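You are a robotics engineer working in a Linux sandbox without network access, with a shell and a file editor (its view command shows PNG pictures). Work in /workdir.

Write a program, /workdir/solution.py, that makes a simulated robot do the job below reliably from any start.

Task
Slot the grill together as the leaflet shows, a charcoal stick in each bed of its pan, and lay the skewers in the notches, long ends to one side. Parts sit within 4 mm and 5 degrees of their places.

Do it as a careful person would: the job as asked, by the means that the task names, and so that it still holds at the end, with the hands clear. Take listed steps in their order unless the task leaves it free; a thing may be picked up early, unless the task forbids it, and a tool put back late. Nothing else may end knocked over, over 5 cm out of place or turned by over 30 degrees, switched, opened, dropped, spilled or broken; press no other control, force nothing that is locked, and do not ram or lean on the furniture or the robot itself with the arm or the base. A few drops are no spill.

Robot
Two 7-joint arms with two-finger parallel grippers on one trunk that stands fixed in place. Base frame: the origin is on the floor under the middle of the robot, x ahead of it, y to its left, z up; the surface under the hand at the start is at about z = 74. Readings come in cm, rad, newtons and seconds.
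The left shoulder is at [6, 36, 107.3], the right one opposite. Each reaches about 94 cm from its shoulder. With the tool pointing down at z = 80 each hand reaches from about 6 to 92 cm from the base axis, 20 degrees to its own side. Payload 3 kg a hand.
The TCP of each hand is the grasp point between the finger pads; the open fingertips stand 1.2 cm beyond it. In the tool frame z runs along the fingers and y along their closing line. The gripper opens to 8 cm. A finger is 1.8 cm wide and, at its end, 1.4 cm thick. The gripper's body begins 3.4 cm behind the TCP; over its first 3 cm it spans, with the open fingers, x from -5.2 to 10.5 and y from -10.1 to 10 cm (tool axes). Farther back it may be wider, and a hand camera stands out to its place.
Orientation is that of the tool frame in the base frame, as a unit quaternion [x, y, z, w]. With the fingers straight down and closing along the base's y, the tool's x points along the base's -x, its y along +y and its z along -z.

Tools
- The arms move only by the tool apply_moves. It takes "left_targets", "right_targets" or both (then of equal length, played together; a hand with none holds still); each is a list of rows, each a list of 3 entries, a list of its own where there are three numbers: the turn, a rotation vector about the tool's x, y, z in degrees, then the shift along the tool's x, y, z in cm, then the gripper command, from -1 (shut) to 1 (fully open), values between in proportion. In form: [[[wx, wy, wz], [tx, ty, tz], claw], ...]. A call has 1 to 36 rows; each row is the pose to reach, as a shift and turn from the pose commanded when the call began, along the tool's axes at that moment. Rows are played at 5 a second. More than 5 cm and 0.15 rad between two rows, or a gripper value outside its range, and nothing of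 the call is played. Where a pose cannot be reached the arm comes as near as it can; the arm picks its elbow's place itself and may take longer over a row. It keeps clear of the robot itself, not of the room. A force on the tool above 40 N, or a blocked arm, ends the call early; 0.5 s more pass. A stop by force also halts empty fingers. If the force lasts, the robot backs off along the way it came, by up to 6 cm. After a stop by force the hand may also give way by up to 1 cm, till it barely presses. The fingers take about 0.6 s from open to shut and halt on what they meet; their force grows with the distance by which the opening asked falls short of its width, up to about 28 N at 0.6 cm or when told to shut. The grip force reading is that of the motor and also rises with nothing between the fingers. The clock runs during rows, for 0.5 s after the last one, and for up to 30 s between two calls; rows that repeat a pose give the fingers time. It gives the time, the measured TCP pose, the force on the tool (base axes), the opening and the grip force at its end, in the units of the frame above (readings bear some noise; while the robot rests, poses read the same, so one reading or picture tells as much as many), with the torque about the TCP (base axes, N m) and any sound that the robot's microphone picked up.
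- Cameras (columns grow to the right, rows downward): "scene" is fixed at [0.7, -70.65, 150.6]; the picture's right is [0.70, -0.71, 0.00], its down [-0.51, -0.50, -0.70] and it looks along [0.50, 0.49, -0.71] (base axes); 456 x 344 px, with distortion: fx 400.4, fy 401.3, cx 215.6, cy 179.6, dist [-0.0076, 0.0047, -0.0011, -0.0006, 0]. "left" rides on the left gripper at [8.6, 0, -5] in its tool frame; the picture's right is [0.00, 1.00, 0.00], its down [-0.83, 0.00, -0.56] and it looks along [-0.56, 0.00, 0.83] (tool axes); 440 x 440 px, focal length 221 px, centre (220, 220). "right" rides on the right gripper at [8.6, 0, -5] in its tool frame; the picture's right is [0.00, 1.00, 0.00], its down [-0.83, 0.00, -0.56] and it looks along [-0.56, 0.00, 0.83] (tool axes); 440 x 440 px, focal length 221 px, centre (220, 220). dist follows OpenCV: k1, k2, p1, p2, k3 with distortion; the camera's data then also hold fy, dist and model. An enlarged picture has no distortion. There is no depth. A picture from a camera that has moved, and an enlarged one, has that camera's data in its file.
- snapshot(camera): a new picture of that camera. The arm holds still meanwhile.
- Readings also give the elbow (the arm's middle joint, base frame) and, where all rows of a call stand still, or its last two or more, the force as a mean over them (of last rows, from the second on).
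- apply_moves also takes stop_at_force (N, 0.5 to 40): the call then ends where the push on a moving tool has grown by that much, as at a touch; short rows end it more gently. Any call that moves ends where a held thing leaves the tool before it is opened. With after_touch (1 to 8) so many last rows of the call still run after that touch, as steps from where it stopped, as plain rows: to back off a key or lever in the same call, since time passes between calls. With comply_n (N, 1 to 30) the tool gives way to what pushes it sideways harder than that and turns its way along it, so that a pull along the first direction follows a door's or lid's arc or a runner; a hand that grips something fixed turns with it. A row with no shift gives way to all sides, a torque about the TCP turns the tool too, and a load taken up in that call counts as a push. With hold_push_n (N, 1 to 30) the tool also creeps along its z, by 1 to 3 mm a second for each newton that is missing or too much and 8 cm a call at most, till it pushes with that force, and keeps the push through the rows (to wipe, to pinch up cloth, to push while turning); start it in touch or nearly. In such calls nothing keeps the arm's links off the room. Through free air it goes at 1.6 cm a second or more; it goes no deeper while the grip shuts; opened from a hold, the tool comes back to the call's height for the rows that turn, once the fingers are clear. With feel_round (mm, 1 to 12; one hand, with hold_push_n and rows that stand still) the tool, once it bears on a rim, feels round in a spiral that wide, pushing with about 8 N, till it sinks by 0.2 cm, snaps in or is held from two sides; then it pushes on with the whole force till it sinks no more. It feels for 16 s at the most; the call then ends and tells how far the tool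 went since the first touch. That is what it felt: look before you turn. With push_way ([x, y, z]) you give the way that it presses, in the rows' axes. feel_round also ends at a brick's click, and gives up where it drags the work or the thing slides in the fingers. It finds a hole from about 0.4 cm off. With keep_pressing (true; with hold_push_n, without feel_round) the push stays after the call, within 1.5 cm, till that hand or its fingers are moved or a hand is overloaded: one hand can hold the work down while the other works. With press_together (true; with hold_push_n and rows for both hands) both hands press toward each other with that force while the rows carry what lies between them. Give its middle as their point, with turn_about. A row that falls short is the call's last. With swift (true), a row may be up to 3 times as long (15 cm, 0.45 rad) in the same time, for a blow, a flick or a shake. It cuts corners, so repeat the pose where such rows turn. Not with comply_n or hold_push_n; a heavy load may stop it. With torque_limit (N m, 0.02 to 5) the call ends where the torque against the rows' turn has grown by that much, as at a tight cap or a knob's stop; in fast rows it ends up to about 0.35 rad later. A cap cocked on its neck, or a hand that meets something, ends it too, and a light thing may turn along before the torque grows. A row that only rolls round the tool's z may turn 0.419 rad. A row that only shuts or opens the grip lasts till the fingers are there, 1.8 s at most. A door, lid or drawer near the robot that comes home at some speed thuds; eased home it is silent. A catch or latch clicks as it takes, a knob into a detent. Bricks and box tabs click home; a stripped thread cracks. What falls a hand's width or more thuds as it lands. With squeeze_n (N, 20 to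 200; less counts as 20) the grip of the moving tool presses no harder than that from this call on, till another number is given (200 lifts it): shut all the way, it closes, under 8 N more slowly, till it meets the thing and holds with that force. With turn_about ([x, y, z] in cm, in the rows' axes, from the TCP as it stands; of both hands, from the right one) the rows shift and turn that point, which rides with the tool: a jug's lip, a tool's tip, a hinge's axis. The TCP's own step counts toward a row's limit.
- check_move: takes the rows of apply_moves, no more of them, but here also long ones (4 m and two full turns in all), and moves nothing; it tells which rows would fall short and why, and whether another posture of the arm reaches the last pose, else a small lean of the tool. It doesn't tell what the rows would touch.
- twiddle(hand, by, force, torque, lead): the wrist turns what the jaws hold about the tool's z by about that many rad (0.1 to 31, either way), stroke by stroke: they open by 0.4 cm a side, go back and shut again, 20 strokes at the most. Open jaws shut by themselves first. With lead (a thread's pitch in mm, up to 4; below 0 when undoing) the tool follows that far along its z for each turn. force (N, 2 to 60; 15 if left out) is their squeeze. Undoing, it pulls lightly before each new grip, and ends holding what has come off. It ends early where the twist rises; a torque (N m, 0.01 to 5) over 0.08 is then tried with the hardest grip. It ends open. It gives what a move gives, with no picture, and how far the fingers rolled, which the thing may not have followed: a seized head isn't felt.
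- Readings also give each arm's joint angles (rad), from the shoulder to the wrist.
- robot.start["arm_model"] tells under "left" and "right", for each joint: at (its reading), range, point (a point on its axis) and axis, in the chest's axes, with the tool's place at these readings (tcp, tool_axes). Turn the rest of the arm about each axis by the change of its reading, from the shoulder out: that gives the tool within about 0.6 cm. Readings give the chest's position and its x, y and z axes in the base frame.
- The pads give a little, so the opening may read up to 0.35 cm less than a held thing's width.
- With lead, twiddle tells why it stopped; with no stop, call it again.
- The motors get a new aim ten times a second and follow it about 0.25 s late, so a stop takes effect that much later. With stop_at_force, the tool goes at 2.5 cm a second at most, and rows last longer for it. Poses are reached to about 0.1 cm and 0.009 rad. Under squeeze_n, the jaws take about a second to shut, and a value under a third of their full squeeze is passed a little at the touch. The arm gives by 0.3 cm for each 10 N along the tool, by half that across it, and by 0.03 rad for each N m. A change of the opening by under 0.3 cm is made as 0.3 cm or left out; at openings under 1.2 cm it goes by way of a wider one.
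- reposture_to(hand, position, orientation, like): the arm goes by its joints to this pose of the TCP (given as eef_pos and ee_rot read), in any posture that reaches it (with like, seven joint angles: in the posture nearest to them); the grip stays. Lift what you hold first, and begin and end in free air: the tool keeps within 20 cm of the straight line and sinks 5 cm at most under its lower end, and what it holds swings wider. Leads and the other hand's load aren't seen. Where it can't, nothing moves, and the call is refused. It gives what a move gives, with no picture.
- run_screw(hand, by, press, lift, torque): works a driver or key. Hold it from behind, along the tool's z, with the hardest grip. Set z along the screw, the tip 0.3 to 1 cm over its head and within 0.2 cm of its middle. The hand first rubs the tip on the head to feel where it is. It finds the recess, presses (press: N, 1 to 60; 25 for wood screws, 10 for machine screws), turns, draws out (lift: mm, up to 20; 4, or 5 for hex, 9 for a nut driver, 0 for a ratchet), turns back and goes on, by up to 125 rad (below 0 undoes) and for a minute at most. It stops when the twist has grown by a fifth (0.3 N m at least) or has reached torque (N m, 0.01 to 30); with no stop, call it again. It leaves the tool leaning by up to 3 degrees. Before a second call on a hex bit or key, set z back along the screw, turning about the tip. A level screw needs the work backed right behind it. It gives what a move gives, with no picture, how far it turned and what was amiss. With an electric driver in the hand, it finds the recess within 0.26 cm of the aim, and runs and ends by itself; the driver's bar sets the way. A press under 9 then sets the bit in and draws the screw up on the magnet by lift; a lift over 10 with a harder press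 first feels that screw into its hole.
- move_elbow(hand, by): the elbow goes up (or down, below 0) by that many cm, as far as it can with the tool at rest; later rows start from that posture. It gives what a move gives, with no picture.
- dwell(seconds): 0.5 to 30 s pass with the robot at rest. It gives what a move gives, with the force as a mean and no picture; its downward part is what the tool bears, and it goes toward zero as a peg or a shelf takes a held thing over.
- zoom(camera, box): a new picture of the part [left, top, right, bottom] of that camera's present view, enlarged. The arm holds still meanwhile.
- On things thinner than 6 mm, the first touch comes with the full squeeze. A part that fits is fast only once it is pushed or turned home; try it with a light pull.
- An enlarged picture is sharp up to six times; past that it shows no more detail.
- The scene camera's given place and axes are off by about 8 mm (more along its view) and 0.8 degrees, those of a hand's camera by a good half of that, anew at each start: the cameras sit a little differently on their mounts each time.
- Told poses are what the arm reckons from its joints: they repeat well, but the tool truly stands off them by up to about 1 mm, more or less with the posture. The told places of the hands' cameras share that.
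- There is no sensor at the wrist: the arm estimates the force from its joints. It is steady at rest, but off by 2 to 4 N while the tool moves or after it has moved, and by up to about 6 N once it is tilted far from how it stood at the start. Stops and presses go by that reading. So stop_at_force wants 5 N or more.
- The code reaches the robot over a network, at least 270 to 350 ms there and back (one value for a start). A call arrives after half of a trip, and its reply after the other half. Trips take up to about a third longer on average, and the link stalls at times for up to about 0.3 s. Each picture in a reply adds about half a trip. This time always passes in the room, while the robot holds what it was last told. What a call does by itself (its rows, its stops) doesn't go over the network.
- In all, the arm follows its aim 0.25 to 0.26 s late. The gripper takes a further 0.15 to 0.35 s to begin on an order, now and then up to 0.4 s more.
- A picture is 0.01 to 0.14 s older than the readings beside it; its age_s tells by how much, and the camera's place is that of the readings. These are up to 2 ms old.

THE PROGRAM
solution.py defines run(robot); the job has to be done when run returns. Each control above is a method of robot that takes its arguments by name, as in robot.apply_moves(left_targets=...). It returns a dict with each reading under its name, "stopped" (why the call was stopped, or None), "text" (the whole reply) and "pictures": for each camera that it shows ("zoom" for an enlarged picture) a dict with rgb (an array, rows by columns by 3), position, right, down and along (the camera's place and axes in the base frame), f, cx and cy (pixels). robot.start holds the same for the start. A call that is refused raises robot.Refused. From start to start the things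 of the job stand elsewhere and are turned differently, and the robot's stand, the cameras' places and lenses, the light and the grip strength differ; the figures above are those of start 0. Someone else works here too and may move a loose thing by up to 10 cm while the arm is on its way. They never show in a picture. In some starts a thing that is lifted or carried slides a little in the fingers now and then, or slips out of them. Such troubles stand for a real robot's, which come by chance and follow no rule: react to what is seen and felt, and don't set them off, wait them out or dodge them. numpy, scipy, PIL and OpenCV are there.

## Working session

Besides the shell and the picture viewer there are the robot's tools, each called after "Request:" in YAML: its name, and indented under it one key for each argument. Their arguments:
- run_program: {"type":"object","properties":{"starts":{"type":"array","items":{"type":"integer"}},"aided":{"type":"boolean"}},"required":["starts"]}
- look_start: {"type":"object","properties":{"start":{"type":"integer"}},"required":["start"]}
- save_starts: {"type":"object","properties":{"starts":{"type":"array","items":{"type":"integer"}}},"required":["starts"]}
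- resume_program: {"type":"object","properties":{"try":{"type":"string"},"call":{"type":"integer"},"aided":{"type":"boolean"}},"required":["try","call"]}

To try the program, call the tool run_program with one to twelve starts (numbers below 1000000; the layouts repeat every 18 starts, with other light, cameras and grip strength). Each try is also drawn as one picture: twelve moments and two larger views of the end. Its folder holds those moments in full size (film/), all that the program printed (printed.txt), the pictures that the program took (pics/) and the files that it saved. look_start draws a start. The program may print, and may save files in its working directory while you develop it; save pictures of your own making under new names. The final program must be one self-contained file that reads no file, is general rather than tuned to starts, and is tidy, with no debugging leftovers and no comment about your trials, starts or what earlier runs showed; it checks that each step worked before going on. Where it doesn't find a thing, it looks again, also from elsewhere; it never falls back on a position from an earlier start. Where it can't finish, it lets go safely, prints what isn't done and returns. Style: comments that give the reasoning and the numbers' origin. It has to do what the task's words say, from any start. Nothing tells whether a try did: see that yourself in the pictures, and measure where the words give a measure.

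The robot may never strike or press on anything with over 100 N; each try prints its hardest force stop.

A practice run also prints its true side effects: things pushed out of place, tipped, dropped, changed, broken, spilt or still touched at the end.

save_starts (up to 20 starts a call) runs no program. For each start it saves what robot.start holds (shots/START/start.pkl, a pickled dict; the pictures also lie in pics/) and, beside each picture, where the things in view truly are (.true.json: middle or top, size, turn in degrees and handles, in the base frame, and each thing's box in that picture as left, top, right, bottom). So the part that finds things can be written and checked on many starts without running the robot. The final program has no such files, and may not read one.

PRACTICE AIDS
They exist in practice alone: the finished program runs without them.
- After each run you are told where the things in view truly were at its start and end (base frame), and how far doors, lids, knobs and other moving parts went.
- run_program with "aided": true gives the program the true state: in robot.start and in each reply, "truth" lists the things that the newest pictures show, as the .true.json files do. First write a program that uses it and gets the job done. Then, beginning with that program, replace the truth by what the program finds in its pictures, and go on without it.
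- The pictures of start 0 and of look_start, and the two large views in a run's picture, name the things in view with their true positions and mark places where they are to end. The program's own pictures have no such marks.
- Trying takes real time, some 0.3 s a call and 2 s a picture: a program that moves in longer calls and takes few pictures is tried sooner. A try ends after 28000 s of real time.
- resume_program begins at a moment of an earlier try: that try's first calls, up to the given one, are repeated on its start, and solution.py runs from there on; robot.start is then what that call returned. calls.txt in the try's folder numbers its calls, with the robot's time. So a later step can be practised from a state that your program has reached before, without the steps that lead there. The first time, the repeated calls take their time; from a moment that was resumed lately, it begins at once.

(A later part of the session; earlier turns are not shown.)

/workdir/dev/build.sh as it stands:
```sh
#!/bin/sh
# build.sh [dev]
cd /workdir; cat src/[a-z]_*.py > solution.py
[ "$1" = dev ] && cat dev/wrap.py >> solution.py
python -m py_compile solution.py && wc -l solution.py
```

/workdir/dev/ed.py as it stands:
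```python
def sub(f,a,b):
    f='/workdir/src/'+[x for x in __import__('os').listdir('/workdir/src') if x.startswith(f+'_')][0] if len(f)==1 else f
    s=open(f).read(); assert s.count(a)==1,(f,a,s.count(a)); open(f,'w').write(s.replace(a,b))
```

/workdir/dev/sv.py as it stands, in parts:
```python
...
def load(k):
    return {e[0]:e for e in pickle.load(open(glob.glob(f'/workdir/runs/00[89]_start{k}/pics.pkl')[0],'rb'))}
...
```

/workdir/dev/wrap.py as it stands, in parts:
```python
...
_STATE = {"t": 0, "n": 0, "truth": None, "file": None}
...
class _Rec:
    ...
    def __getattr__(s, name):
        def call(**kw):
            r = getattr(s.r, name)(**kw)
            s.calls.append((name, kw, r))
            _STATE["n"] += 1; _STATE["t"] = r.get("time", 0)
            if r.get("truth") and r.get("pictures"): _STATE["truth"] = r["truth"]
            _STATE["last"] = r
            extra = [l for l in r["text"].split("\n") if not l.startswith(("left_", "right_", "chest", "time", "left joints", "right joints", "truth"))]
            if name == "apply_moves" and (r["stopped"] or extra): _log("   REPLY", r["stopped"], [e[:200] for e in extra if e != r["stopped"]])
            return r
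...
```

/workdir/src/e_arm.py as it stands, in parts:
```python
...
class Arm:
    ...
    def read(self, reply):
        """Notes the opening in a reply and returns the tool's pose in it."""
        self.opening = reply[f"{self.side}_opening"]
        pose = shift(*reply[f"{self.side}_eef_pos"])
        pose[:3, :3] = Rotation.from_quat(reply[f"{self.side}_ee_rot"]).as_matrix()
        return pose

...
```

```bash
cd /workdir && cat src/e_*.py src/f_*.py
```

```text
# ---------------------------------------------------------------- the arms

class Arm:
    """One arm with its gripper and its camera. pose is where its tool stands."""

    def __init__(self, robot, side):
        self.robot, self.side = robot, side
        self.outward = 1 if side == "left" else -1
        self.shoulder = np.array([6, 36 * self.outward, 107.3])
        self.mount, self.wood, self.held, self.grip = CAMERA_MOUNT, None, None, None
        self.pose = self.read(robot.start)
        self.gap = 8

    def read(self, reply):
        """Notes the opening in a reply and returns the tool's pose in it."""
        self.opening = reply[f"{self.side}_opening"]
        pose = shift(*reply[f"{self.side}_eef_pos"])
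        pose[:3, :3] = Rotation.from_quat(reply[f"{self.side}_ee_rot"]).as_matrix()
        return pose

    def joints(self, poses):
        """Wrist and elbow for these tool poses, the elbow being up.

        By the arm's model, the wrist lies 20.7 behind the TCP and 8.8 beside the tool's axis, and
        the upper arm and the forearm are 32.66 and 39.28 long.
        """
        axis, back = poses[..., :3, 2], self.shoulder - poses[..., :3, 3]
        wrist = poses[..., :3, 3] - 20.7 * axis + 8.8 * unit(back - axis * dot(back, axis)[..., None])
        span = norm(wrist - self.shoulder, axis=-1, keepdims=True)
        ahead = (wrist - self.shoulder) / span
        along = np.minimum((span ** 2 + 32.66 ** 2 - 39.28 ** 2) / (2 * span), 32.66)
        rise = np.sqrt(np.maximum(32.66 ** 2 - along ** 2, 0))
        return wrist, self.shoulder + along * ahead + rise * unit(UP - ahead * ahead[..., 2:])

    def polar(self, poses):
        """Poses as azimuth, radius and height from the shoulder, the tool's tilt about the radius
        and across it, and its twist. Straight lines in these keep the wrist in its range."""
        offset = poses[..., :3, 3] - self.shoulder
        local = spin(-heading(offset)) @ poses @ DOWN
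        axis = local[..., :3, 2]
        tilt = unit(np.cross(UP, axis)) * np.degrees(np.arccos(np.clip(axis[..., 2:], -1, 1)))
        twist = heading((steps_to_poses(np.concatenate([0 * tilt, -tilt], -1)) @ local)[..., :3, 0])
        # The last joint turns by 164 degrees either way from a twist of 45 degrees inward.
        middle = -45 * self.outward
        return np.stack([heading(offset), norm(offset[..., :2], axis=-1), offset[..., 2],
                         tilt[..., 0], tilt[..., 1], (twist - middle + 180) % 360 - 180 + middle], -1)

    def from_polar(self, polar):
        return (shift(*self.shoulder) @ spin(polar[..., 0])
                @ steps_to_poses(polar[..., [1, 1, 2, 3, 4, 4]] * [1, 0, 1, 1, 1, 0])
                @ spin(polar[..., 5]) @ DOWN)

    def between(self, start, end, shares):
        first, last = self.polar(np.array([start, end]))
        return self.from_polar(first + np.multiply.outer(shares, last - first))

    def strain(self, poses):
        """0 for poses in easy reach, rising toward the arm's limits, and infinite past them."""
        wrist, elbow = self.joints(poses)
        span, polar = norm(wrist - self.shoulder, axis=-1), self.polar(poses)
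        bend = np.degrees(np.arccos(np.clip(dot(unit(wrist - elbow), poses[..., :3, 2]), -1, 1)))
        twist = abs(polar[..., 5] + 45 * self.outward) + abs(polar[..., 3])
        # The joints' ranges let the wrist come 21.3 to 71.9 from the shoulder.
        # Far across the chest, the arm would get in the way of the other one.
        room = np.stack([(71.6 - span) / 1.5, (span - 22.5) / 3, (bend - 10) / 15, (156 - twist) / 15,
                         (72 + polar[..., 0] * self.outward) / 15])
        return np.where(room < 0, np.inf, np.maximum(1 - room, 0) ** 2).sum(0)

    def solid(self, poses, gap, loaded=True):
        """The arm at all of these poses, with what it holds."""
        poses = np.reshape(poses, (-1, 4, 4))
        wrist, elbow = self.joints(poses)
        load = self.held.local @ self.held.shape.solid if self.held and loaded else join([])
        return join([swept(poses, join([hand_solid(gap), box(4.6, 4.6, (-26, -10)), load])),
                     beams(wrist, (poses @ shift(z=-20.7))[:, :3, 3], 5.5), beams(elbow, wrist, 5.5)])

    def play(self, poses, **options):
        rows = [[step[3:].tolist(), step[:3].tolist(), self.gap / 4 - 1]
                for step in (step_between(self.pose, pose) for pose in poses)]
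        reply = self.robot.apply_moves(**{f"{self.side}_targets": rows}, **options)
        measured = self.read(reply)
        # The readings scatter by more than the arm misses its aim, so the aim is kept if it is near.
        self.pose = poses[-1] if close(poses[-1], measured, 0.15, 0.5) else measured
        return reply["stopped"]

    def move(self, goal, gently=False):
        """Goes to the goal, easing in and out. A gentle move ends at a touch; returns whether the
        tool got there, which any other move has to."""
        stride, swing = (0.6, 2) if gently else (4.5, 8)
        probe = self.between(self.pose, goal, np.linspace(0, 1, 21))
        steps = np.array([step_between(*pair) for pair in zip(probe, probe[1:])])
        effort = 20 * max(norm(steps[:, :3], axis=1).max() / stride,
                          norm(steps[:, 3:], axis=1).max() / swing)
        calls = int(effort / 21) + 1
        # The eased profile peaks at 1.5 times its mean speed.
        shares = np.linspace(0, 1, int(1.5 * effort / calls) + 4)[1:]
        shares = shares ** 2 * (3 - 2 * shares)
        start = self.pose
        for call in range(calls):
            # The force reading is off by up to 4 N in motion; twice that is a real touch.
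            stopped = self.play(self.between(start, goal, (call + shares) / calls),
                                **({"stop_at_force": 8} if gently else {}))
            if stopped:
                break
        if self.held and self.opening < self.grip.width / 2:
            raise Trouble(f"the {self.held.shape.name} slipped out of the fingers")
        if gently:
            return close(self.pose, goal, 0.35, 2)
        if stopped or not close(self.pose, goal, 1, 4):
            raise Trouble(f"the {self.side} arm did not get where it was sent")
        return True

    def set_gap(self, gap):
        self.gap = gap
        self.play([self.pose] * 2)

    def picture(self, window=None):
        if window is None:
            return self.robot.snapshot(camera=self.side)
        return self.robot.zoom(camera=self.side, box=[float(value) for value in window])

    def look(self, in_the_way=join([]), at=None):
        """A view through the hand's camera, enlarged round the points at, if any."""
        window = None
        if at is not None:
            local = carry(inv(self.pose @ self.mount), at)
            pixels = 220 + 221 * local[:, :2] / local[:, 2:]
            half = min(220, np.ptp(pixels, axis=0).max() / 2 + 15)
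            middle = np.clip((pixels.min(0) + pixels.max(0)) / 2, half, 440 - half)
            window = np.r_[middle - half, middle + half]
        reply = self.picture(window)
        self.read(reply)
        picture = reply["pictures"][self.side if window is None else "zoom"]
        camera = shift(*picture["position"])
        camera[:3, :3] = Rotation.from_matrix(
            np.transpose([picture["right"], picture["down"], picture["along"]])).as_matrix()
        self.pose = camera @ inv(CAMERA_MOUNT)
        fingers_and_palm = self.pose @ hand_solid(self.opening)[:7]
        return View(picture, self.pose @ self.mount, join([fingers_and_palm, in_the_way]), self.wood)

    def calibrate(self):
        """Finds the camera's true mount from pictures of the open and the shut fingers."""
        pictures = []
        for gap, windows in ((0, [(130, 260, 310, 440)]),
                             (8, [(0, 260, 180, 440), (260, 260, 440, 440)])):
            self.set_gap(gap)
            for window in windows:
                reply = self.picture(window)
                pictures.append((reply["pictures"]["zoom"], reply[f"{self.side}_opening"]))
        mount, support = true_mount(pictures)
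        if support > 0.7:
            self.mount = mount

    def camera_at(self, x, y, z, yaw, pitch):
        """The tool pose that puts the camera there; y and yaw count toward this arm's side."""
        return (shift(x, y * self.outward, z) @ turn(z=yaw * self.outward) @ DOWN @ turn(y=pitch)
                @ shift(*-CAMERA_MOUNT[:3, 3]))


# ---------------------------------------------------------------- planning

# pick and hold are the tool's pose in the thing's frame as the fingers come and once they are shut.
# gap is the opening on the way, width the opening on the thing, cost how awkward the grip is.
Grip = namedtuple("Grip", "pick hold gap width cost")
Plan = namedtuple("Plan", "cost arm thing grip target")


def release_gap(grip):
    """Just enough to let go: in the pan's outer beds the fingers have no more room."""
    return max(grip.width + 0.5, 1.5)


def on_grill(tool):
    """Whether a tool that lets go in this pose does so on the grill, not on the table."""
    return tool[2, 3] > TABLE + 6


def grips(shape, spots, gap, width, back=0, pitches=(), rolls=(), skews=(), flipped=0):
    """Grips at spots, each (frame with y along the closing line, cost), with the TCP that far back.

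    The hand may pitch about the closing line. It may also come rolled about a round thing or
    skewed to a light one, which then turns into line as the fingers shut.
    """
    found = []
    for (spot, cost), flip, pitch, roll, skew in itertools.product(
            spots, (0, 1), *([0, *both(*angles)] for angles in (pitches, rolls, skews))):
        tool = turn(z=180 * flip) @ DOWN @ turn(y=pitch) @ shift(z=-back)
        if clearance(spot @ tool @ hand_solid(gap)[6:], shape.solid) > 0.15:
            found.append(Grip(spot @ turn(z=skew) @ turn(x=roll) @ tool, spot @ tool,
                              min(8, gap + abs(skew) * width / 60), width,
                              cost + flip * flipped + abs(pitch) / 8 + abs(roll) / 6 + abs(skew) / 5))
    return found


STALK_SPOTS = [(shift(6.3), 0), (shift(7.5), 0.7), (shift(9), 2.5), (shift(11), 5),
               (shift(-5.1) @ turn(z=180), 4)]
GRIPS = {
    # By a slotted block, across it.
    BASE: grips(BASE, [(shift(x, 0, 3.1) @ turn(z=90), 0) for x in SLOTS], 5.2, 3.6),
    # Plates by their faces, over their middle of mass and as deep as the palm allows.
    END_PLATE: grips(END_PLATE, [(shift(z=7), 0), (shift(z=7.3), 1)], 1.8, 0.28, pitches=(5, 10)),
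    SIDE_PLATE: grips(SIDE_PLATE, [(shift(z=5.4), 0), (shift(z=6), 1)], 1.8, 0.28, pitches=(5, 10)),
    # By a long wall, with the fingertips just over the middle ridge.
    PAN: grips(PAN, [(shift(0, y, z), cost) for y in both(3.9) for z, cost in ((2.5, 0), (2.7, 1))],
               2, 0.28, pitches=(5, 10)),
    # By its sides or, only to lay it down elsewhere, by its ends.
    STICK: grips(STICK, [(shift(x), abs(x)) for x in (0, 1.1, -1.1, 2.2, -2.2)], 5.2, 3.3, 0.55,
                 pitches=(8, 16, 25, 33, 40), skews=(12, 25))
    + grips(STICK, [(shift(y=y) @ turn(z=90), 2 + abs(y)) for y in (0, 0.8, -0.8)], 8, 6.5, 0.4,
            pitches=(10, 20, 30, 40)),
    # By the stalk, since the meat would keep a dent; best with the meat under the camera.
    SKEWER: [grip for gap, back, extra in ((2.6, 0.4, 0), (1.7, 0.7, 1.5))
             for grip in grips(SKEWER, [(spot, cost + extra) for spot, cost in STALK_SPOTS], gap, 0.7,
                               back, pitches=(8, 16, 25), rolls=(8, 16), skews=(15,), flipped=3)],
}
PLATES = END_PLATE, SIDE_PLATE
# From 8 cm short of a grip, the thing is in the middle of the hand camera's picture.
STAND_OFF = shift(z=-8)
# The room that a moving arm keeps; the survey's errors are a few mm.
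MARGIN = 2
# Rather than follow a plan that costs more, the thing is laid down and taken anew.
EASY = 7


def leaflet_steps(long_ends):
    """The parts in the leaflet's order, each with its places in the frame of the grill's base.

    The slots' floor is 1.6 high. The end plates' cut-outs are 7 above that and take the pan's tabs
    (2.2 above its bottom); their slits are 7.5 above it and meet those of the side plates (2.5).
    """
    return [(END_PLATE, [shift(x, 0, 1.6) @ turn(z=90) for x in SLOTS]),
            (PAN, [shift(z=6.4)]),
            (STICK, [shift(x, 0, 8.35) @ turn(z=90) for x in BEDS]),
            (SIDE_PLATE, [shift(0, y, 6.6) for y in SLITS]),
            (SKEWER, [shift(x, 0, 13.64) @ turn(z=90 * long_ends) for x in NOTCHES])]


def either_way(shape, pose):
    """The poses in which the shape fills the same place."""
    return pose @ spin([0] if shape is SKEWER else [0, 180])


class Planner:
    """Chooses grips, free spots, viewpoints and paths that are in reach and touch nothing."""

    def __init__(self, world, arms):
        self.world, self.arms = world, arms

    def crowding(self, arm, pose, gap, thing, support, reserved):
        """The cost of the hand's way to a grip or a release: it may come close to the table and
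        to what supports the thing, and should keep away from all else."""
        solid = arm.solid(pose @ np.array([shift(z=-back) for back in (0, 2, 4, 6, 8)]), gap, False)
        tight = join([TABLE_SOLID] + [other.solid for other in support if other is not thing])
        if clearance(solid, tight) < 0.04:
            return np.inf
        room = clearance(solid, join([self.world.solid(thing, *support), reserved]))
        return 4 * max(1.2 - room, 0) ** 2 if room > 0.25 else np.inf

    def taking(self, arm, thing, grip, reserved=join([])):
        on_board = self.world.all(TRAY) if thing.pose[2, 3] > TABLE + 1.7 else []
        support = self.world.group(thing.parent) if thing.parent else on_board
        return self.crowding(arm, thing.pose @ grip.pick, grip.gap, thing, support, reserved)

    def reaching(self, arm, drops):
        return arm.strain(drops) + arm.strain(shift(z=7) @ drops)

    def leaving(self, arm, thing, grip, drop):
        support = self.world.group(self.world.base) if on_grill(drop) else []
        return self.crowding(arm, drop, release_gap(grip), thing, support, join([]))

    def plan(self, things, targets, costs=0, limit=30, reserved=join([])):
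        """The cheapest way, under limit, to bring one of these like things to one of the targets
        (with their own costs) in one grip; or None."""
        options = []
        for thing, arm in itertools.product(things, self.arms):
            if arm.held is thing:
                options.append((0, arm, thing, arm.grip._replace(hold=inv(thing.local))))
            elif not isinstance(thing.parent, Arm):
                choice = GRIPS[thing.shape]
                picks = thing.pose @ np.array([grip.pick for grip in choice])
                strains = arm.strain(picks) + arm.strain(picks @ STAND_OFF)
                options += [(grip.cost + strain, arm, thing, grip)
                            for grip, strain in zip(choice, strains)]
        best = None
        for cost, arm, thing, grip in sorted(options, key=lambda option: option[0]):
            if cost + np.min(costs) >= limit:
                break
            drops = targets @ grip.hold
            # Other things being equal, the way is short and the wrist turns little.
            way = arm.polar(drops) - arm.polar(thing.pose @ grip.pick)
            totals = cost + costs + self.reaching(arm, drops) + abs(way) @ [2, 2, 0, 0, 0, 1] / 1000
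            if totals.min() < limit and arm.held is not thing:
                totals += self.taking(arm, thing, grip, reserved)
            for k in np.argsort(totals)[:20]:
                if totals[k] < limit:
                    total = totals[k] + self.leaving(arm, thing, grip, drops[k])
                    if total < limit:
                        best, limit = Plan(total, arm, thing, grip, targets[k]), total
        return best

    def walled_in(self, thing, reserved):
        """Whether a thing will be much harder to take once the reserved room is built up."""
        now = self.plan([thing], thing.pose[None])
        return bool(now) and not self.plan([thing], thing.pose[None], limit=max(now.cost + 2, 4),
                                           reserved=reserved)

    def free_spots(self, thing, reserved):
        """Poses in which a thing could lie on the table, each with a cost for want of room."""
        others = join([self.world.solid(thing), reserved])
        spots, costs = [], []
        for place in lattice(np.arange(30, 85, 3), np.arange(-51, 52, 3), TABLE + thing.shape.rest):
            inside = self.world.inside_table(place)
            if inside > 1 and clearance(box(1, 1, 1, shift(*place)), others) > 2:
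                for spot in shift(*place) @ spin(np.arange(0, 360, 30)):
                    room = clearance(spot @ thing.shape.solid, others)
                    if room > 2:
                        spots.append(spot)
                        costs.append(5 - room + max(5 - inside, 0) / 4)
        return stack(spots), np.array(costs)

    def detour(self, thing, targets, reserved):
        """A plan that lays a thing on a free spot from which it can be brought to a target."""
        spots, costs = self.free_spots(thing, reserved)
        # Only spots count from which an arm that gets to the target can take the thing plainly.
        choice = sorted(GRIPS[thing.shape], key=lambda grip: grip.cost)
        drops = swept(targets, stack(grip.hold for grip in choice if grip.cost < 3))
        costs = costs + norm(spots[:, :3, 3] - thing.pose[:3, 3], axis=1) / 30 + np.min(
            [arm.strain(spots @ choice[0].hold) + self.reaching(arm, drops).min() for arm in self.arms], 0)
        for _ in range(12):
            chosen = np.argsort(costs)[:400]
            plan = self.plan([thing], spots[chosen], costs[chosen]) if len(chosen) else None
            if not plan:
                break
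            laid = Thing(thing.shape, plan.target)
            if (self.plan([laid], targets, limit=EASY, reserved=reserved)
                    and not self.walled_in(laid, reserved)):
                return plan
            costs[norm(spots[:, :3, 3] - plan.target[:3, 3], axis=1) < 5] += 1.5
        return None

    def serves(self, arm, shape, place):
        """Whether the arm easily gets such a part to that place. Plates cannot be laid down for
        the other hand to take, so it has to reach one of them, too."""
        easy = [grip for grip in GRIPS[shape] if grip.cost < 1.1]
        strains = self.reaching(arm, swept(either_way(shape, place), stack(grip.hold for grip in easy)))
        if shape in PLATES:
            plates = stack(plate.pose for plate in self.world.all(shape))
            strains += arm.strain(swept(plates, stack(grip.pick for grip in easy))).min(initial=np.inf)
        return strains.min() < 1

    def workable(self, base_pose):
        return all(any(self.serves(arm, shape, base_pose @ place) for arm in self.arms)
                   for shape, places in leaflet_steps(self.long_ends(base_pose)) for place in places)

    def long_ends(self, base_pose):
        """The side of the base (along its y) that faces the arm nearest to the skewers."""
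        skewers = np.mean([skewer.pose[:3, 3] for skewer in self.world.all(SKEWER)] or [UP], 0)
        arm = min(self.arms, key=lambda arm: norm(arm.shoulder - skewers))
        return 1 if (arm.shoulder - base_pose[:3, 3]) @ base_pose[:3, 1] > 0 else -1

    def better_stands(self, base):
        """Poses close to the base's own in which all of the grill is in reach, with their costs."""
        others = self.world.solid(base)
        changes = lattice(np.arange(-15, 16, 1.5), np.arange(-15, 16, 1.5), np.arange(-90, 91, 10))
        # Its ends go 0.25 cm for each degree.
        costs = norm(changes * [1, 1, 0.25], axis=1) / 3
        found = []
        for k in np.argsort(costs):
            pose = shift(*changes[k, :2]) @ base.pose @ turn(z=changes[k, 2])
            room = clearance(pose @ BASE.solid, others)
            ends = carry(pose, lattice(both(13), both(6), 0))
            if room > 1 and min(map(self.world.inside_table, ends)) > 0 and self.workable(pose):
                found.append((pose, costs[k] + max(3 - room, 0)))
                if len(found) == 20:
                    break
        return stack(pose for pose, _ in found), np.array([cost for _, cost in found])

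    def obstacles(self, arm):
        other, = (each for each in self.arms if each is not arm)
        return join([TABLE_SOLID, self.world.solid(), other.solid(other.pose, other.gap)])

    def clear_of_all(self, arm, pose):
        """The pose raised till the arm and its load are free by the margin."""
        obstacles = self.obstacles(arm)
        return next((raised for raised in (shift(z=rise) @ pose for rise in np.arange(2, 12, 0.5))
                     if clearance(arm.solid(raised, arm.gap), obstacles) >= MARGIN), shift(z=12) @ pose)

    def within_reach(self, arm, pose, height):
        """The pose at that height, drawn in or pushed out as far as the arm's reach asks."""
        polar = arm.polar(pose)
        polar[2] = height - arm.shoulder[2]
        poses = arm.from_polar(polar + np.outer([0, *both(*range(1, 16))], np.eye(6)[1]))
        return poses[np.isfinite(arm.strain(poses)).argmax()]

    def path(self, arm, goal, lowest):
        """Waypoints up, across at the lowest clear height from lowest on, and down to the goal;
        none if there is no clear way."""
        obstacles = self.obstacles(arm)
        room = min(MARGIN, clearance(arm.solid([arm.pose, goal], arm.gap), obstacles)) - 0.3
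        for height in np.arange(max(lowest, min(arm.pose[2, 3], goal[2, 3])), 124, 2.5):
            tops = [self.within_reach(arm, end, max(height, end[2, 3])) for end in (arm.pose, goal)]
            points = [arm.pose, *tops, goal]
            legs = [arm.between(*pair, np.linspace(0, 1, count))
                    for pair, count in zip(zip(points, points[1:]), (8, 40, 8))]
            if all(clearance(arm.solid(leg, arm.gap), obstacles) >= room for leg in legs):
                return [end for start, end in zip(points, points[1:-1])
                        if not close(start, end, 0.3, 1) and not close(end, goal, 0.3, 1)] + [goal]
        return []

    def viewpoint(self, arm, thing, pose):
        """A pose from which the arm's camera has a free, slanting view of a plate's face."""
        obstacles, middle = self.obstacles(arm), (pose @ shift(z=4))[:3, 3]
        other, = (each for each in self.arms if each is not arm)
        points = carry(pose, thing.shape.edges[::8, :3])
        angles = lattice(np.arange(0, 360, 10), (28, 36, 45), (26, 32, 38, 44))
        # The camera looks 34 degrees off the fingers; the plate is to be 8 below the picture's middle.
        poses = np.array([shift(*middle) @ turn(z=azimuth) @ turn(y=elevation) @ shift(-distance)
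                          @ turn(y=-elevation) @ DOWN @ turn(y=elevation - 48)
                          @ shift(*-CAMERA_MOUNT[:3, 3]) for azimuth, elevation, distance in angles])
        eyes = (poses @ arm.mount)[:, :3, 3]
        facing = abs(unit(eyes - middle) @ pose[:3, 1])
        costs = arm.strain(poses) + 4 * (1 - facing) + angles[:, 2] / 30
        best, limit = None, 8
        for k in np.argsort(costs):
            if costs[k] >= limit:
                break
            solid = arm.solid(poses[k], arm.gap)
            if (clearance(solid, obstacles) > 3
                    and clearance(solid, other.solid([other.pose, shift(z=-8) @ other.pose], 8)) > 4):
                cost = costs[k] + 5 * hidden(points, eyes[k], obstacles).mean()
                if cost < limit and self.path(arm, poses[k], 0):
                    best, limit = poses[k], cost
        if best is None:
            raise Trouble(f"no place to see the {thing.shape.name} from")
        return best
```

```bash
cd /workdir && cat src/g_*.py; cat dev/dry.py; cat dev/core.py
```

```text
# ---------------------------------------------------------------- the job

# Camera stations for each arm (x, y toward its side, z, yaw, pitch). From the first round the
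# cameras see all that the arms reach; the second looks behind what stands in their way.
PARK = 27, 66, 114, -45, 5
ROUNDS = [[(44, 30, 117, 0, 15), (64, 28, 117, 0, 15), (52, 2, 117, 0, 20), PARK],
          [(55, 55, 115, -40, 25), (68, 40, 114, -80, 25), (62, 12, 115, 70, 25),
           (38, 15, 115, 0, 30), PARK]]
# How a thing may have slid in the fingers: in their plane, hardly out of it.
IN_HAND = [0.5, 0.06, 0.4, 0.7, 3, 0.7]
# How far a part that was let go may have settled from where it was held.
SETTLED = [0.3, 0.3, 0.2, 1.5, 1.5, 1.5]


class Job:
    def __init__(self, robot):
        self.arms = [Arm(robot, side) for side in ("left", "right")]
        self.world = World()
        self.planner = Planner(self.world, self.arms)

    def other(self, arm):
        return self.arms[arm is self.arms[0]]

    def travel(self, arm, goal):
        # An empty hand passes over the height of the finished grill, in case things were moved.
        far = not arm.held and not close(arm.pose, goal, 6, 30)
        points = self.planner.path(arm, goal, TABLE + 18 * far)
        if not points:
            raise Trouble(f"the {arm.side} arm has no free way")
        for point in points:
            arm.move(point)

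    def park(self, arm):
        if not close(arm.pose, arm.camera_at(*PARK), 1, 5):
            self.travel(arm, arm.camera_at(*PARK))

    def send(self, arm, goal):
        self.park(self.other(arm))
        self.travel(arm, goal)

    def look(self, arm, at=None):
        other = self.other(arm)
        hand = other.pose @ hand_solid(other.opening)
        return arm.look(join([hand, other.solid(other.pose, other.opening, False)[len(hand):]]), at)

    def survey(self):
        views = []
        for stations in ROUNDS:
            for arm in self.arms:
                own = []
                for station in stations:
                    self.send(arm, arm.camera_at(*station))
                    if not arm.held:
                        arm.gap = 8
                        if arm.mount is CAMERA_MOUNT:
                            arm.calibrate()
                    own.append(self.look(arm))
                    if arm.held:
                        own[-1].hand = join([own[-1].hand, arm.held.solid])
                if arm.wood is None:
                    arm.wood = wood_colour(own)
                for view in own:
                    view.wood = arm.wood
                views += own
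            if not self.world.take_stock(views):
                break

    def steps(self):
        base = self.world.base
        laid = [thing for thing in self.world.riders(base) if thing.shape is SKEWER]
        return leaflet_steps(np.sign(laid[0].local[1, 0]) if laid else self.planner.long_ends(base.pose))

    def fills(self, thing, place):
        """Whether a thing sits in a place of the grill: 4 mm and 5 degrees, less what is unsure."""
        return thing.parent is self.world.base and any(
            close(thing.local, pose, 0.33, 4) for pose in either_way(thing.shape, place))

    def state(self):
        """For each step: the shape, its open places, and the things of it that fill none."""
        for shape, places in self.steps():
            things = self.world.all(shape)
            yield (shape, [place for place in places if not any(self.fills(t, place) for t in things)],
                   [t for t in things if not any(self.fills(t, place) for place in places)])

    def targets(self, shape, places):
        return join(either_way(shape, self.world.base.pose @ place) for place in places)

    def grill_to_come(self, shape):
        """The room that the grill will have taken by the end of this shape's step."""
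        solids = []
        for part, places in self.steps():
            solids.append(swept(self.world.base.pose @ stack(places), part.solid))
            if part is shape:
                return join(solids)

    def next_plan(self):
        """What to move next, or None when all places are filled."""
        base, planner = self.world.base, self.planner
        if base is None:
            raise Trouble("the base is not to be seen")
        if not self.world.riders(base) and (base.parent or not planner.workable(base.pose)):
            stands, costs = planner.better_stands(base)
            plan = planner.plan([base], stands, costs) if len(stands) else None
            if plan:
                return plan
        to_do = [step for step in self.state() if step[1]]
        if not to_do:
            return None
        held = [arm.held for arm in self.arms if arm.held]
        # What the growing grill would wall in is laid aside while the hand still gets at it.
        for shape, places, things in to_do[1:]:
            reserved = self.grill_to_come(shape)
            for thing in things:
                if shape not in PLATES and (thing in held or not held and planner.walled_in(thing, reserved)):
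                    plan = planner.detour(thing, self.targets(shape, places), reserved)
                    if plan:
                        return plan
        shape, places, things = to_do[0]
        things = [thing for thing in things if thing in held] or things
        if not things:
            raise Trouble(f"no {shape.name} is to be seen")
        # The farthest place gets the first choice among the parts.
        middle = np.mean([thing.pose[:3, 3] for thing in things], 0)
        places.sort(key=lambda place: -norm((base.pose @ place)[:3, 3] - middle))
        plans = itertools.chain(
            (planner.plan(things, self.targets(shape, [place]), limit=EASY) for place in places),
            (planner.detour(thing, self.targets(shape, places), self.grill_to_come(shape))
             for thing in things if shape not in PLATES),
            (planner.plan(things, self.targets(shape, [place])) for place in places))
        plan = next(filter(None, plans), None)
        if not plan:
            raise Trouble(f"there is no way to get a {shape.name} to its place")
        return plan

    def pick(self, arm, thing, grip):
        """Takes a thing after a close look; False if that look calls for another grip."""
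        spread = lying_spread(thing.shape)
        if thing.shape in PLATES:
            # From over its grip the camera sees a plate edge on, so it first looks at its face.
            self.park(self.other(arm))
            self.travel(arm, self.planner.viewpoint(arm, thing, thing.pose))
            views = [self.look(arm, carry(thing.pose, thing.shape.corners * 1.3))]
            self.world.measure(thing.parent or thing, views, spread)
            self.world.measure(thing, views, [0.3, 0.1, 0.1, 1, 0.5, 0.5])
            spread = [0.05, 0.25, 0.05, 1, 0.1, 1]
        arm.gap = grip.gap
        self.send(arm, thing.pose @ grip.pick @ STAND_OFF)
        self.world.measure(thing, [self.look(arm)], spread)
        goal = thing.pose @ grip.pick
        if not np.isfinite(self.planner.taking(arm, thing, grip) + arm.strain(goal)):
            return False
        arm.move(goal @ shift(z=-6))
        if not arm.move(goal, gently=True):
            raise Trouble(f"the hand met something on its way to the {thing.shape.name}")
        arm.set_gap(0)
        if abs(arm.opening - grip.width) > 0.12 + 0.15 * grip.width:
            arm.set_gap(grip.gap)
            raise Trouble(f"the fingers missed the {thing.shape.name}")
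        arm.held, arm.grip = thing, grip
        thing.parent, thing.local = arm, inv(grip.hold)
        arm.move(self.planner.clear_of_all(arm, arm.pose))
        return True

    def watch(self, arm, thing):
        """The other hand's view of a plate at the grill, brought into line with the grill as the
        working hand has measured it, which cancels the difference between the two arms."""
        base = self.world.base
        view = self.look(self.other(arm), carry(thing.pose, thing.shape.corners * 1.3 + [0, 0, -3]))
        seen = self.world.sight(base, [view], [0.2, 0.2, 0.1, 0.1, 0.1, 0.3])
        if seen is None:
            raise Trouble("the base is not where it should be")
        view.camera = base.pose @ inv(seen) @ view.camera
        return view

    def put(self, arm, target):
        thing, base, world = arm.held, self.world.base, self.world
        seat = on_grill(target @ inv(thing.local))
        watched = seat and thing.shape in PLATES
        place = inv(base.pose) @ target
        self.send(arm, self.planner.clear_of_all(arm, target @ inv(thing.local)))
        if watched:
            self.travel(self.other(arm), self.planner.viewpoint(self.other(arm), thing, target))
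        for _ in range(3):
            views = [self.look(arm)]
            if seat:
                world.measure(base, views, lying_spread(BASE))
                target = base.pose @ place
            world.measure(thing, [self.watch(arm, thing)] if watched else views, IN_HAND)
            rise = shift(z=thing.pose[2, 3] - target[2, 3])
            goal = shift(z=0.1) @ target @ inv(thing.local)
            arm.move(rise @ goal)
            if arm.move(goal, gently=True):
                if seat:
                    world.measure(thing, [self.watch(arm, thing) if watched else self.look(arm)], IN_HAND)
                if close(thing.pose, target, 0.4, 3):
                    break
            arm.move(rise @ goal)
        else:
            raise Trouble(f"the {thing.shape.name} does not go home")
        self.let_go(arm, base if seat else None)
        views = [self.look(arm)] + ([self.watch(arm, thing)] if watched else [])
        world.measure(thing, views, SETTLED if seat else lying_spread(thing.shape))

    def let_go(self, arm, parent):
        arm.held.attach(parent)
        arm.held = None
        arm.set_gap(release_gap(arm.grip))
        arm.move(arm.pose @ STAND_OFF)

    def recover(self):
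        """Backs off after a trouble and takes stock afresh."""
        for arm in self.arms:
            if arm.held and arm.opening < arm.grip.width / 2:
                self.world.things.remove(arm.held)
                arm.held = None
            if arm.pose[2, 3] < TABLE + 22:
                arm.move(self.planner.clear_of_all(arm, arm.pose))
        self.survey()

    def work(self):
        troubles = 0
        self.survey()
        for _ in range(60):
            try:
                plan = self.next_plan()
                if not plan:
                    break
                if plan.arm.held or self.pick(plan.arm, plan.thing, plan.grip):
                    self.put(plan.arm, plan.target)
            except Trouble as trouble:
                print(f"Trouble: {trouble}.")
                troubles += 1
                if troubles > 0:
                    break
                self.recover()
        for arm in self.arms:
            self.park(arm)


def run(robot):
    Job(robot).work()
import sys
exec(open('/workdir/dev/core.py').read())
SH={s.name:s for s in (BASE,END_PLATE,SIDE_PLATE,PAN,STICK,SKEWER,HOLDER,TRAY,LEAFLET)}
class Fake:
    def __init__(s,k):
        s.start=pickle.load(open(f'/workdir/shots/{k}/start.pkl','rb')); s.st=dict(s.start); s.P={}; s.n=0; s.rows=0; s.job=None
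        for h in ('left','right'):
            T=shift(*s.st[h+'_eef_pos']); T[:3,:3]=Rotation.from_quat(s.st[h+'_ee_rot']).as_matrix(); s.P[h]=T
    def apply_moves(s,stop_at_force=None,**kw):
        (key,rows),=kw.items(); h=key[:-8]; assert len(rows)<=36,len(rows); s.n+=1; s.rows+=len(rows)
        prev=s.P[h]; arm=s.job.arms[h=='right']
        for w,t,c in rows:
            T=s.P[h]@steps_to_poses(list(t)+list(w)); assert close(prev,T,5,8.59),step_between(prev,T); prev=T; assert -1<=c<=1
            sp=norm(arm.joints(T)[0]-arm.shoulder)
            if not 21.3<sp<71.9: print('   SPAN',h,sp,T[:3,3])
        s.P[h]=T; s.st[h+'_eef_pos']=list(T[:3,3]); s.st[h+'_ee_rot']=list(Rotation.from_matrix(T[:3,:3]).as_quat())
        s.st[h+'_opening']=max(4*(c+1),s.width if c==-1 else 0); return dict(s.st)
def load_world(k,W):
    L=pickle.load(open(f'/workdir/dev/w{k}.pkl','rb')); holder=None
    if k==11:
        L=[e for e in L if not(e[0]=='charcoal stick')]+[(s.name,p) for s,p in true_things(k) if s is STICK]
    for n,p in L:
        t=Thing(SH[n],p); W.things.append(t)
        if n==HOLDER.name: holder=t
        if SH[n] in PLATES: t.attach(holder)
        W.footholds=np.vstack([W.footholds,carry(p,t.shape.corners*(t.shape is not SKEWER))[:,:2]],dtype=np.float32)
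def dry(k,verbose,mod=None):
    R=Fake(k); J=Job(R); R.job=J; R.width=0; load_world(k,J.world)
    if mod: mod(J)
    J.survey=lambda *a:[J.park(a) for a in J.arms]; J.look=lambda *a,**k:None; J.watch=lambda *a:None; J.world.measure=lambda *a:None
    J.inspect=lambda *a:None
    np_=J.next_plan; out=[]
    def nxt():
        t=time.time(); r=np_()
        if r:
            R.width=r.grip.width; seat=on_grill(r.target@r.grip.hold)
            out.append('%s%s%s%.0f'%(r.arm.side[0].upper(),{'base':'B','end plate':'e','side plate':'s','pan':'p','charcoal stick':'c','skewer':'k'}[r.thing.shape.name],'' if seat else '>',r.cost))
            if verbose or not seat: print('  ',out[-1],r.thing.pose[:2,3],'%.0f'%heading(r.thing.pose[:3,0]),'->',r.target[:2,3],'%.0f'%heading(r.target[:3,0]),'at',r.grip.pick[:3,3],'axis',r.grip.pick[:3,2],'%.1fs'%(time.time()-t))
        return r
    J.next_plan=nxt; t=time.time(); J.work()
    print(k,' '.join(out),'calls',R.n,'rows',R.rows,'%.0fs'%(time.time()-t),flush=True)
if __name__=='__main__':
    for k in map(int,sys.argv[2:]): dry(k,sys.argv[1]=='v')
import os; os.environ["OPENBLAS_NUM_THREADS"]="1"
import glob,pickle,json,sys,os,time
for _f in sorted(glob.glob('/workdir/src/[a-z]_*.py')): exec(compile(open(_f).read(),_f,'exec'))
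from PIL import Image
np.set_printoptions(precision=2,suppress=True,linewidth=170)
def loadsv(k):
    return {e[0]:e for e in pickle.load(open(glob.glob(f'/workdir/runs/00[89]_start{k}/pics.pkl')[0],'rb'))}
def told(P):
    T=np.eye(4); u,_,vt=np.linalg.svd(np.array([P['right'],P['down'],P['along']]).T); T[:3,:3]=u@vt; T[:3,3]=P['position']; return T
def svviews(k,tags=('A','B','C','D'),hs='lr'):
    M=pickle.load(open('/workdir/dev/mounts.pkl','rb')); L=loadsv(k); V={}
    for h in hs:
        for t in tags:
            P=L[t+h][2]; tool=told(P)@inv(CAMERA_MOUNT)
            V[t+h]=View(P,tool@M[k,h],tool@hand_solid(0 if t=='B' else 8)[:7] if 'hand_solid' in globals() else join([]))
    return V
def ortho(v,T,xr,yr,res,step=1,gamma=.7):
    xs=np.arange(xr[0],xr[1],res); ys=np.arange(yr[1],yr[0],-res)
    X=np.stack([*np.meshgrid(xs,ys),np.zeros((len(ys),len(xs)))],-1)
    uv=v.project(carry(T,X.reshape(-1,3))).reshape(len(ys),len(xs),2).astype(np.float32)
    im=cv2.remap(v.rgb,uv,None,cv2.INTER_CUBIC)
    im=(255*(np.clip(im,0,255)/255.)**gamma).astype(np.uint8); ov=im.copy()
    if step:
        gx=np.arange(np.ceil(xr[0]/step)*step,xr[1],step); gy=np.arange(np.ceil(yr[0]/step)*step,yr[1],step)
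        for x in gx: u=int(round((x-xr[0])/res)); cv2.line(ov,(u,0),(u,im.shape[0]),(0,255,255),1)
        for y in gy: w=int(round((yr[1]-y)/res)); cv2.line(ov,(0,w),(im.shape[1],w),(0,255,255),1)
        im=cv2.addWeighted(im,.75,ov,.25,0)
        for x in gx: cv2.putText(im,'%g'%round(x,2),(int(round((x-xr[0])/res))+2,12),0,.35,(255,0,255),1)
        for y in gy: cv2.putText(im,'%g'%round(y,2),(2,int(round((yr[1]-y)/res))-2),0,.35,(255,0,255),1)
    return im
def truth(k):
    out=[]
    for l in open('/workdir/dev/tab.txt').read().split('== start ')[k+1].split('\n')[1:]:
        import re
        m=re.match(r'\s+([a-z ]+) (\[.*?\]) (\[.*?\]) (\S+) (\S+)',l)
        if m: out.append((m[1],np.array(eval(m[2])),float(m[4])))
    return out
def save(ims,cols,f='/workdir/pics/a.png'):
    h=max(i.shape[0] for i in ims); w=max(i.shape[1] for i in ims); W=np.zeros((h*((len(ims)+cols-1)//cols),w*cols,3),np.uint8)
    for k,i in enumerate(ims): W[h*(k//cols):h*(k//cols)+i.shape[0],w*(k%cols):w*(k%cols)+i.shape[1]]=i
    Image.fromarray(W).save(f)
def true_things(k):
    out=[]
    for n,c,y in truth(k):
        if n=='grill base': out.append((BASE,shift(c[0],c[1],74)@turn(z=y)))
        if n=='grill end plate': out.append((END_PLATE,shift(c[0],c[1],74.8)@turn(z=y+90)))
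        if n=='notched side plate': out.append((SIDE_PLATE,shift(c[0],c[1],74.8)@turn(z=y)))
        if n=='charcoal pan': out.append((PAN,shift(c[0],c[1],74)@turn(z=y)))
        if n=='charcoal stick': out.append((STICK,shift(*c)@turn(z=y+90)))
        if n=='pork skewer': out.append((SKEWER,shift(*c)@turn(z=y-90)@shift(-3.15)))
    return out
def overlay(v,items,solid=None,k=2,gamma=.7):
    im=cv2.resize((255*(np.clip(v.rgb,0,255)/255.)**gamma).astype(np.uint8),None,fx=k,fy=k,interpolation=cv2.INTER_CUBIC)
    if solid is None: solid=join([p@s.solid for s,p in items])
    for s,p in items:
        if s.edges is None: continue
        for u in v.project(carry(p,v.visible_edges(p,s.edges,solid)[:,:3])): cv2.circle(im,tuple(int(round(((a+.5)*k-.5)*8)) for a in u),6,(0,255,0),-1,cv2.LINE_AA,3)
    return im
if 'Arm' not in globals():
    class Arm: pass
NOTES=[]
def note(*a): NOTES.append(a)
def svall(k,tags='ABC'):
    V=svviews(k,tags)
    for h in 'lr':
        w=wood_colour([V[t+h] for t in tags])
        for t in tags: V[t+h].wood=w
    return V
def lp(f):
    j=json.load(open(f[:-4]+'.json')); j['rgb']=np.array(Image.open(f).convert('RGB')); return j
```

```bash
cd /workdir && dev/build.sh dev && (timeout 1500 python dev/dry.py q 0 1 4 5 6 7 8 11 14 15 > dev/dry1.txt 2>&1 &) ; sleep 1; echo started
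```

```text
1518 solution.py
started
```

Request:
run_program:
  starts: [2]
  aided: true

```text
start 2: the program ran to its end; ended at 10 s after 4 calls; force stops 0; side effects: none; picture: runs/010_start2/film.png
truly, at the start (base frame, cm): grill base middle [65.2, -9.0, 76.0], turned -84.0 degrees; grill end plate middle [59.1, 14.8, 79.8], turned -94.0 degrees; notched side plate middle [59.6, 22.7, 78.6], turned -4.0 degrees; grill end plate middle [58.8, 10.8, 79.8], turned -94.0 degrees; notched side plate middle [59.3, 18.8, 78.6], turned -4.0 degrees; charcoal pan middle [48.7, -9.2, 75.2], turned 83.0 degrees; charcoal stick middle [79.3, 30.7, 75.5], turned 45.0 degrees; charcoal stick middle [43.6, 11.1, 75.5], turned -139.0 degrees; charcoal stick middle [57.0, 32.1, 75.5], turned -3.0 degrees; charcoal stick middle [82.3, 18.4, 75.5], turned 13.0 degrees; pork skewer middle [48.0, -39.9, 76.1], turned -5.0 degrees; pork skewer middle [42.2, -38.2, 75.1], turned 178.0 degrees; pork skewer middle [56.6, -40.7, 76.1], turned -5.0 degrees; pork skewer middle [60.8, -41.1, 76.1], turned -5.0 degrees; pork skewer middle [65.1, -41.5, 76.1], turned -5.0 degrees; pork skewer middle [69.4, -41.9, 76.1], turned -5.0 degrees
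truly, at the end (base frame, cm): grill base middle [65.2, -9.0, 76.0], turned -84.0 degrees; grill end plate middle [59.1, 14.8, 79.8], turned -94.0 degrees; notched side plate middle [59.6, 22.7, 78.6], turned -4.0 degrees; grill end plate middle [58.8, 10.8, 79.8], turned -94.0 degrees; notched side plate middle [59.3, 18.8, 78.6], turned -4.0 degrees; charcoal pan middle [48.7, -9.2, 75.2], turned 83.0 degrees; charcoal stick middle [79.3, 30.7, 75.5], turned 45.0 degrees; charcoal stick middle [43.6, 11.1, 75.5], turned -139.0 degrees; charcoal stick middle [57.0, 32.1, 75.5], turned -3.0 degrees; charcoal stick middle [82.3, 18.4, 75.5], turned 13.0 degrees; pork skewer middle [48.0, -39.9, 76.1], turned -5.0 degrees; pork skewer middle [42.2, -38.2, 75.1], turned 178.0 degrees; pork skewer middle [56.6, -40.7, 76.1], turned -5.0 degrees; pork skewer middle [60.8, -41.1, 76.1], turned -5.0 degrees; pork skewer middle [65.1, -41.5, 76.1], turned -5.0 degrees; pork skewer middle [69.4, -41.9, 76.1], turned -5.0 degrees

    ~~~~~~~~~~~~~~~^^
  File "solution.py", line 1437, in work
    self.survey()
    ~~~~~~~~~~~^^
  File "solution.py", line 1271, in survey
    arm.calibrate()
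    ~~~~~~~~~~~~~^^
  File "solution.py", line 1494, in g
    t = time.process_time(); r = f(s, *a, **k); after(s, r, time.process_time() - t, *a, **k); return r
                                 ~^^^^^^^^^^^^
  File "solution.py", line 927, in calibrate
    pictures.append((reply["pictures"]["zoom"], reply[f"{self.side}_opening"]))
                                                ~~~~~^^^^^^^^^^^^^^^^^^^^^^^^
KeyError: 'left_opening'

calls 4 time 0 cpu 0
```

```bash
cd /workdir && cat runs/010_start2/log.txt | head; python -c "
import pickle
s,c=pickle.load(open('runs/010_start2/rec.pkl','rb'))
print(list(s.keys()))
for n,kw,r in c: print(n,list(r.keys()), list(r['pictures'].keys())); 
print(c[-1][2]['text'][:800]); print(c[-2][2]['text'][:1500])
"; cat runs/010_start2/calls.txt
```

```text
#1 t4   play r 18 [ 32.75 -60.25 108.27] y-135.0 off 0.07 0.2 op 8.02 F [-0.2, 0.6, 0.2] elb [-5. -7. -1.] 
#2 t7   play l 8 [ 51.01  30.   109.94] y180.0 off 0.05 0.2 op 8.02 F [1.3, 0.0, -0.7] elb [-0.  0.  0.] 
#3 t9   play l 2 [ 51.01  30.   109.94] y180.0 off 0.05 0.2 op 0.0 F [1.2, 0.2, -0.7] elb [-0.  0.  0.] 
#4 t0 Traceback (most recent call last):
  File "solution.py", line 1513, in run
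    _run(rec)
    ~~~~^^^^^
  File "solution.py", line 1456, in run
    Job(robot).work()
    ~~~~~~~~~~~~~~~^^
['stopped', 'text', 'time', 'left_eef_pos', 'left_ee_rot', 'left_contact_force', 'left_torque', 'left_opening', 'left_gripper_force', 'left_joint angles', 'left_elbow', 'right_eef_pos', 'right_ee_rot', 'right_contact_force', 'right_torque', 'right_opening', 'right_gripper_force', 'right_joint angles', 'right_elbow', 'chest position', 'chest axes', 'truth', 'pictures', 'arm_model']
apply_moves ['stopped', 'text', 'time', 'left_eef_pos', 'left_ee_rot', 'left_contact_force', 'left_torque', 'left_opening', 'left_gripper_force', 'left_joint angles', 'left_elbow', 'right_eef_pos', 'right_ee_rot', 'right_contact_force', 'right_torque', 'right_opening', 'right_gripper_force', 'right_joint angles', 'right_elbow', "right joints allow a turn about the tool's z of", 'chest position', 'chest axes', 'truth', 'pictures'] []
apply_moves ['stopped', 'text', 'time', 'left_eef_pos', 'left_ee_rot', 'left_contact_force', 'left_torque', 'left_opening', 'left_gripper_force', 'left_joint angles', 'left_elbow', 'right_eef_pos', 'right_ee_rot', 'right_contact_force', 'right_torque', 'right_opening', 'right_gripper_force', 'right_joint angles', 'right_elbow', "left joints allow a turn about the tool's z of", 'chest position', 'chest axes', 'truth', 'pictures'] []
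apply_moves ['stopped', 'text', 'time', 'left_eef_pos', 'left_ee_rot', 'left_contact_force', 'left_mean force', 'left_torque', 'left_opening', 'left_gripper_force', 'left_joint angles', 'left_elbow', 'right_eef_pos', 'right_ee_rot', 'right_contact_force', 'right_mean force', 'right_torque', 'right_opening', 'right_gripper_force', 'right_joint angles', 'right_elbow', "left joints allow a turn about the tool's z of", 'chest position', 'chest axes', 'truth', 'pictures'] []
zoom ['stopped', 'text', '2.44 times; it has an f, cx and cy of its own', 'truth', 'pictures'] ['zoom']
2.44 times; it has an f, cx and cy of its own
time: 8.9
left_eef_pos: [51.0, 30.0, 109.9]
left_ee_rot: [-0.001, 0.992, 0.001, -0.13]
left_contact_force: [1.2, 0.2, -0.7]
left_mean force: [1.19, 0.28, -0.77]
left_torque: [0.05, 0.14, -0.06]
left_opening: 0.0
left_gripper_force: 31.7
left_joint angles: [0.138, -0.143, -0.017, 2.121, 0.026, 1.424, 0.115]
left_elbow: [9.59, 35.59, 139.8]
right_eef_pos: [32.76, -60.31, 108.3]
right_ee_rot: [-0.382, 0.923, -0.018, -0.04]
right_contact_force: [1.5, 1.4, 1.6]
right_mean force: [1.42, 1.34, 1.4]
right_torque: [-0.05, 0.18, -0.04]
right_opening: 8.02
right_gripper_force: 0.0
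right_joint angles: [-0.234, -0.646, -0.414, 2.595, -0.356, 1.192, -1.215]
right_elbow: [-7.4, -36.19, 137.09]
left joints allow a turn about the tool's z of: [3.665, -1.92]
chest position: [-0.0, 0.0, 107.31]
chest axes: [[1.0, 0.0, 0.0], [0.0, 1.0, 0.0], [0.0, 0.0, 1.0]]
1 4.3 s apply_moves
2 6.8 s apply_moves
3 8.9 s apply_moves
4 9.2 s zoom
```

```bash
cd /workdir && cat dev/ed.py && python - <<'E'
exec(open('/workdir/dev/ed.py').read())
sub('e','''            for window in windows:
                reply = self.picture(window)
                pictures.append((reply["pictures"]["zoom"], reply[f"{self.side}_opening"]))
''','''            pictures += [(self.picture(window), self.opening) for window in windows]
''')
sub('e','''            return self.robot.snapshot(camera=self.side)
        return self.robot.zoom(camera=self.side, box=[float(value) for value in window])
''','''            return self.robot.snapshot(camera=self.side)["pictures"][self.side]
        return self.robot.zoom(camera=self.side, box=list(map(float, window)))["pictures"]["zoom"]
''')
sub('e','''        reply = self.picture(window)
        self.read(reply)
        picture = reply["pictures"][self.side if window is None else "zoom"]
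''','''        picture = self.picture(window)
''')
s=open('dev/wrap.py').read()
s=s.replace('''_STATE["t"] = r.get("time", 0)''','''_STATE["t"] = r.get("time", _STATE["t"])''')
s=s.replace('''            _STATE["last"] = r\n''','''            if "left_eef_pos" in r: _STATE["last"] = r\n''')
open('dev/wrap.py','w').write(s)
E
dev/build.sh dev
```

```text
def sub(f,a,b):
    f='/workdir/src/'+[x for x in __import__('os').listdir('/workdir/src') if x.startswith(f+'_')][0] if len(f)==1 else f
    s=open(f).read(); assert s.count(a)==1,(f,a,s.count(a)); open(f,'w').write(s.replace(a,b))
1514 solution.py
```

Request:
run_program:
  starts: [2]
  aided: true

```text
start 2: the program ran to its end; ended at 476 s after 191 calls; force stops 0; side effects: sg coal4 is still touched; picture: runs/011_start2/film.png
truly, at the start (base frame, cm): grill base middle [65.2, -9.0, 76.0], turned -84.0 degrees; grill end plate middle [59.1, 14.8, 79.8], turned -94.0 degrees; notched side plate middle [59.6, 22.7, 78.6], turned -4.0 degrees; grill end plate middle [58.8, 10.8, 79.8], turned -94.0 degrees; notched side plate middle [59.3, 18.8, 78.6], turned -4.0 degrees; charcoal pan middle [48.7, -9.2, 75.2], turned 83.0 degrees; charcoal stick middle [79.3, 30.7, 75.5], turned 45.0 degrees; charcoal stick middle [43.6, 11.1, 75.5], turned -139.0 degrees; charcoal stick middle [57.0, 32.1, 75.5], turned -3.0 degrees; charcoal stick middle [82.3, 18.4, 75.5], turned 13.0 degrees; pork skewer middle [48.0, -39.9, 76.1], turned -5.0 degrees; pork skewer middle [42.2, -38.2, 75.1], turned 178.0 degrees; pork skewer middle [56.6, -40.7, 76.1], turned -5.0 degrees; pork skewer middle [60.8, -41.1, 76.1], turned -5.0 degrees; pork skewer middle [65.1, -41.5, 76.1], turned -5.0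 degrees; pork skewer middle [69.4, -41.9, 76.1], turned -5.0 degrees
truly, at the end (base frame, cm): grill base middle [65.2, -9.0, 76.0], turned -84.0 degrees; grill end plate middle [64.1, 3.5, 80.6], turned -84.0 degrees; notched side plate middle [59.6, 22.7, 78.6], turned -4.0 degrees; grill end plate middle [66.5, -21.4, 80.6], turned -84.0 degrees; notched side plate middle [59.3, 18.8, 78.6], turned -4.0 degrees; charcoal pan middle [65.4, -9.2, 81.7], turned 96.0 degrees; charcoal stick middle [64.7, -6.2, 82.4], turned 96.0 degrees; charcoal stick middle [65.4, -11.8, 82.4], turned -84.0 degrees; charcoal stick middle [66.2, -17.2, 82.4], turned -85.0 degrees; charcoal stick middle [32.5, 60.5, 107.6], turned 46.0 degrees; pork skewer middle [48.0, -39.9, 76.1], turned -5.0 degrees; pork skewer middle [42.2, -38.2, 75.1], turned 178.0 degrees; pork skewer middle [56.6, -40.7, 76.1], turned -5.0 degrees; pork skewer middle [60.8, -41.1, 76.1], turned -5.0 degrees; pork skewer middle [65.1, -41.5, 76.1], turned -5.0 degrees; pork skewer middle [69.4, -41.9, 76.1], turned -5.0 degrees
Trouble: the charcoal stick does not go home.
calls 191 time 476 cpu 79
```

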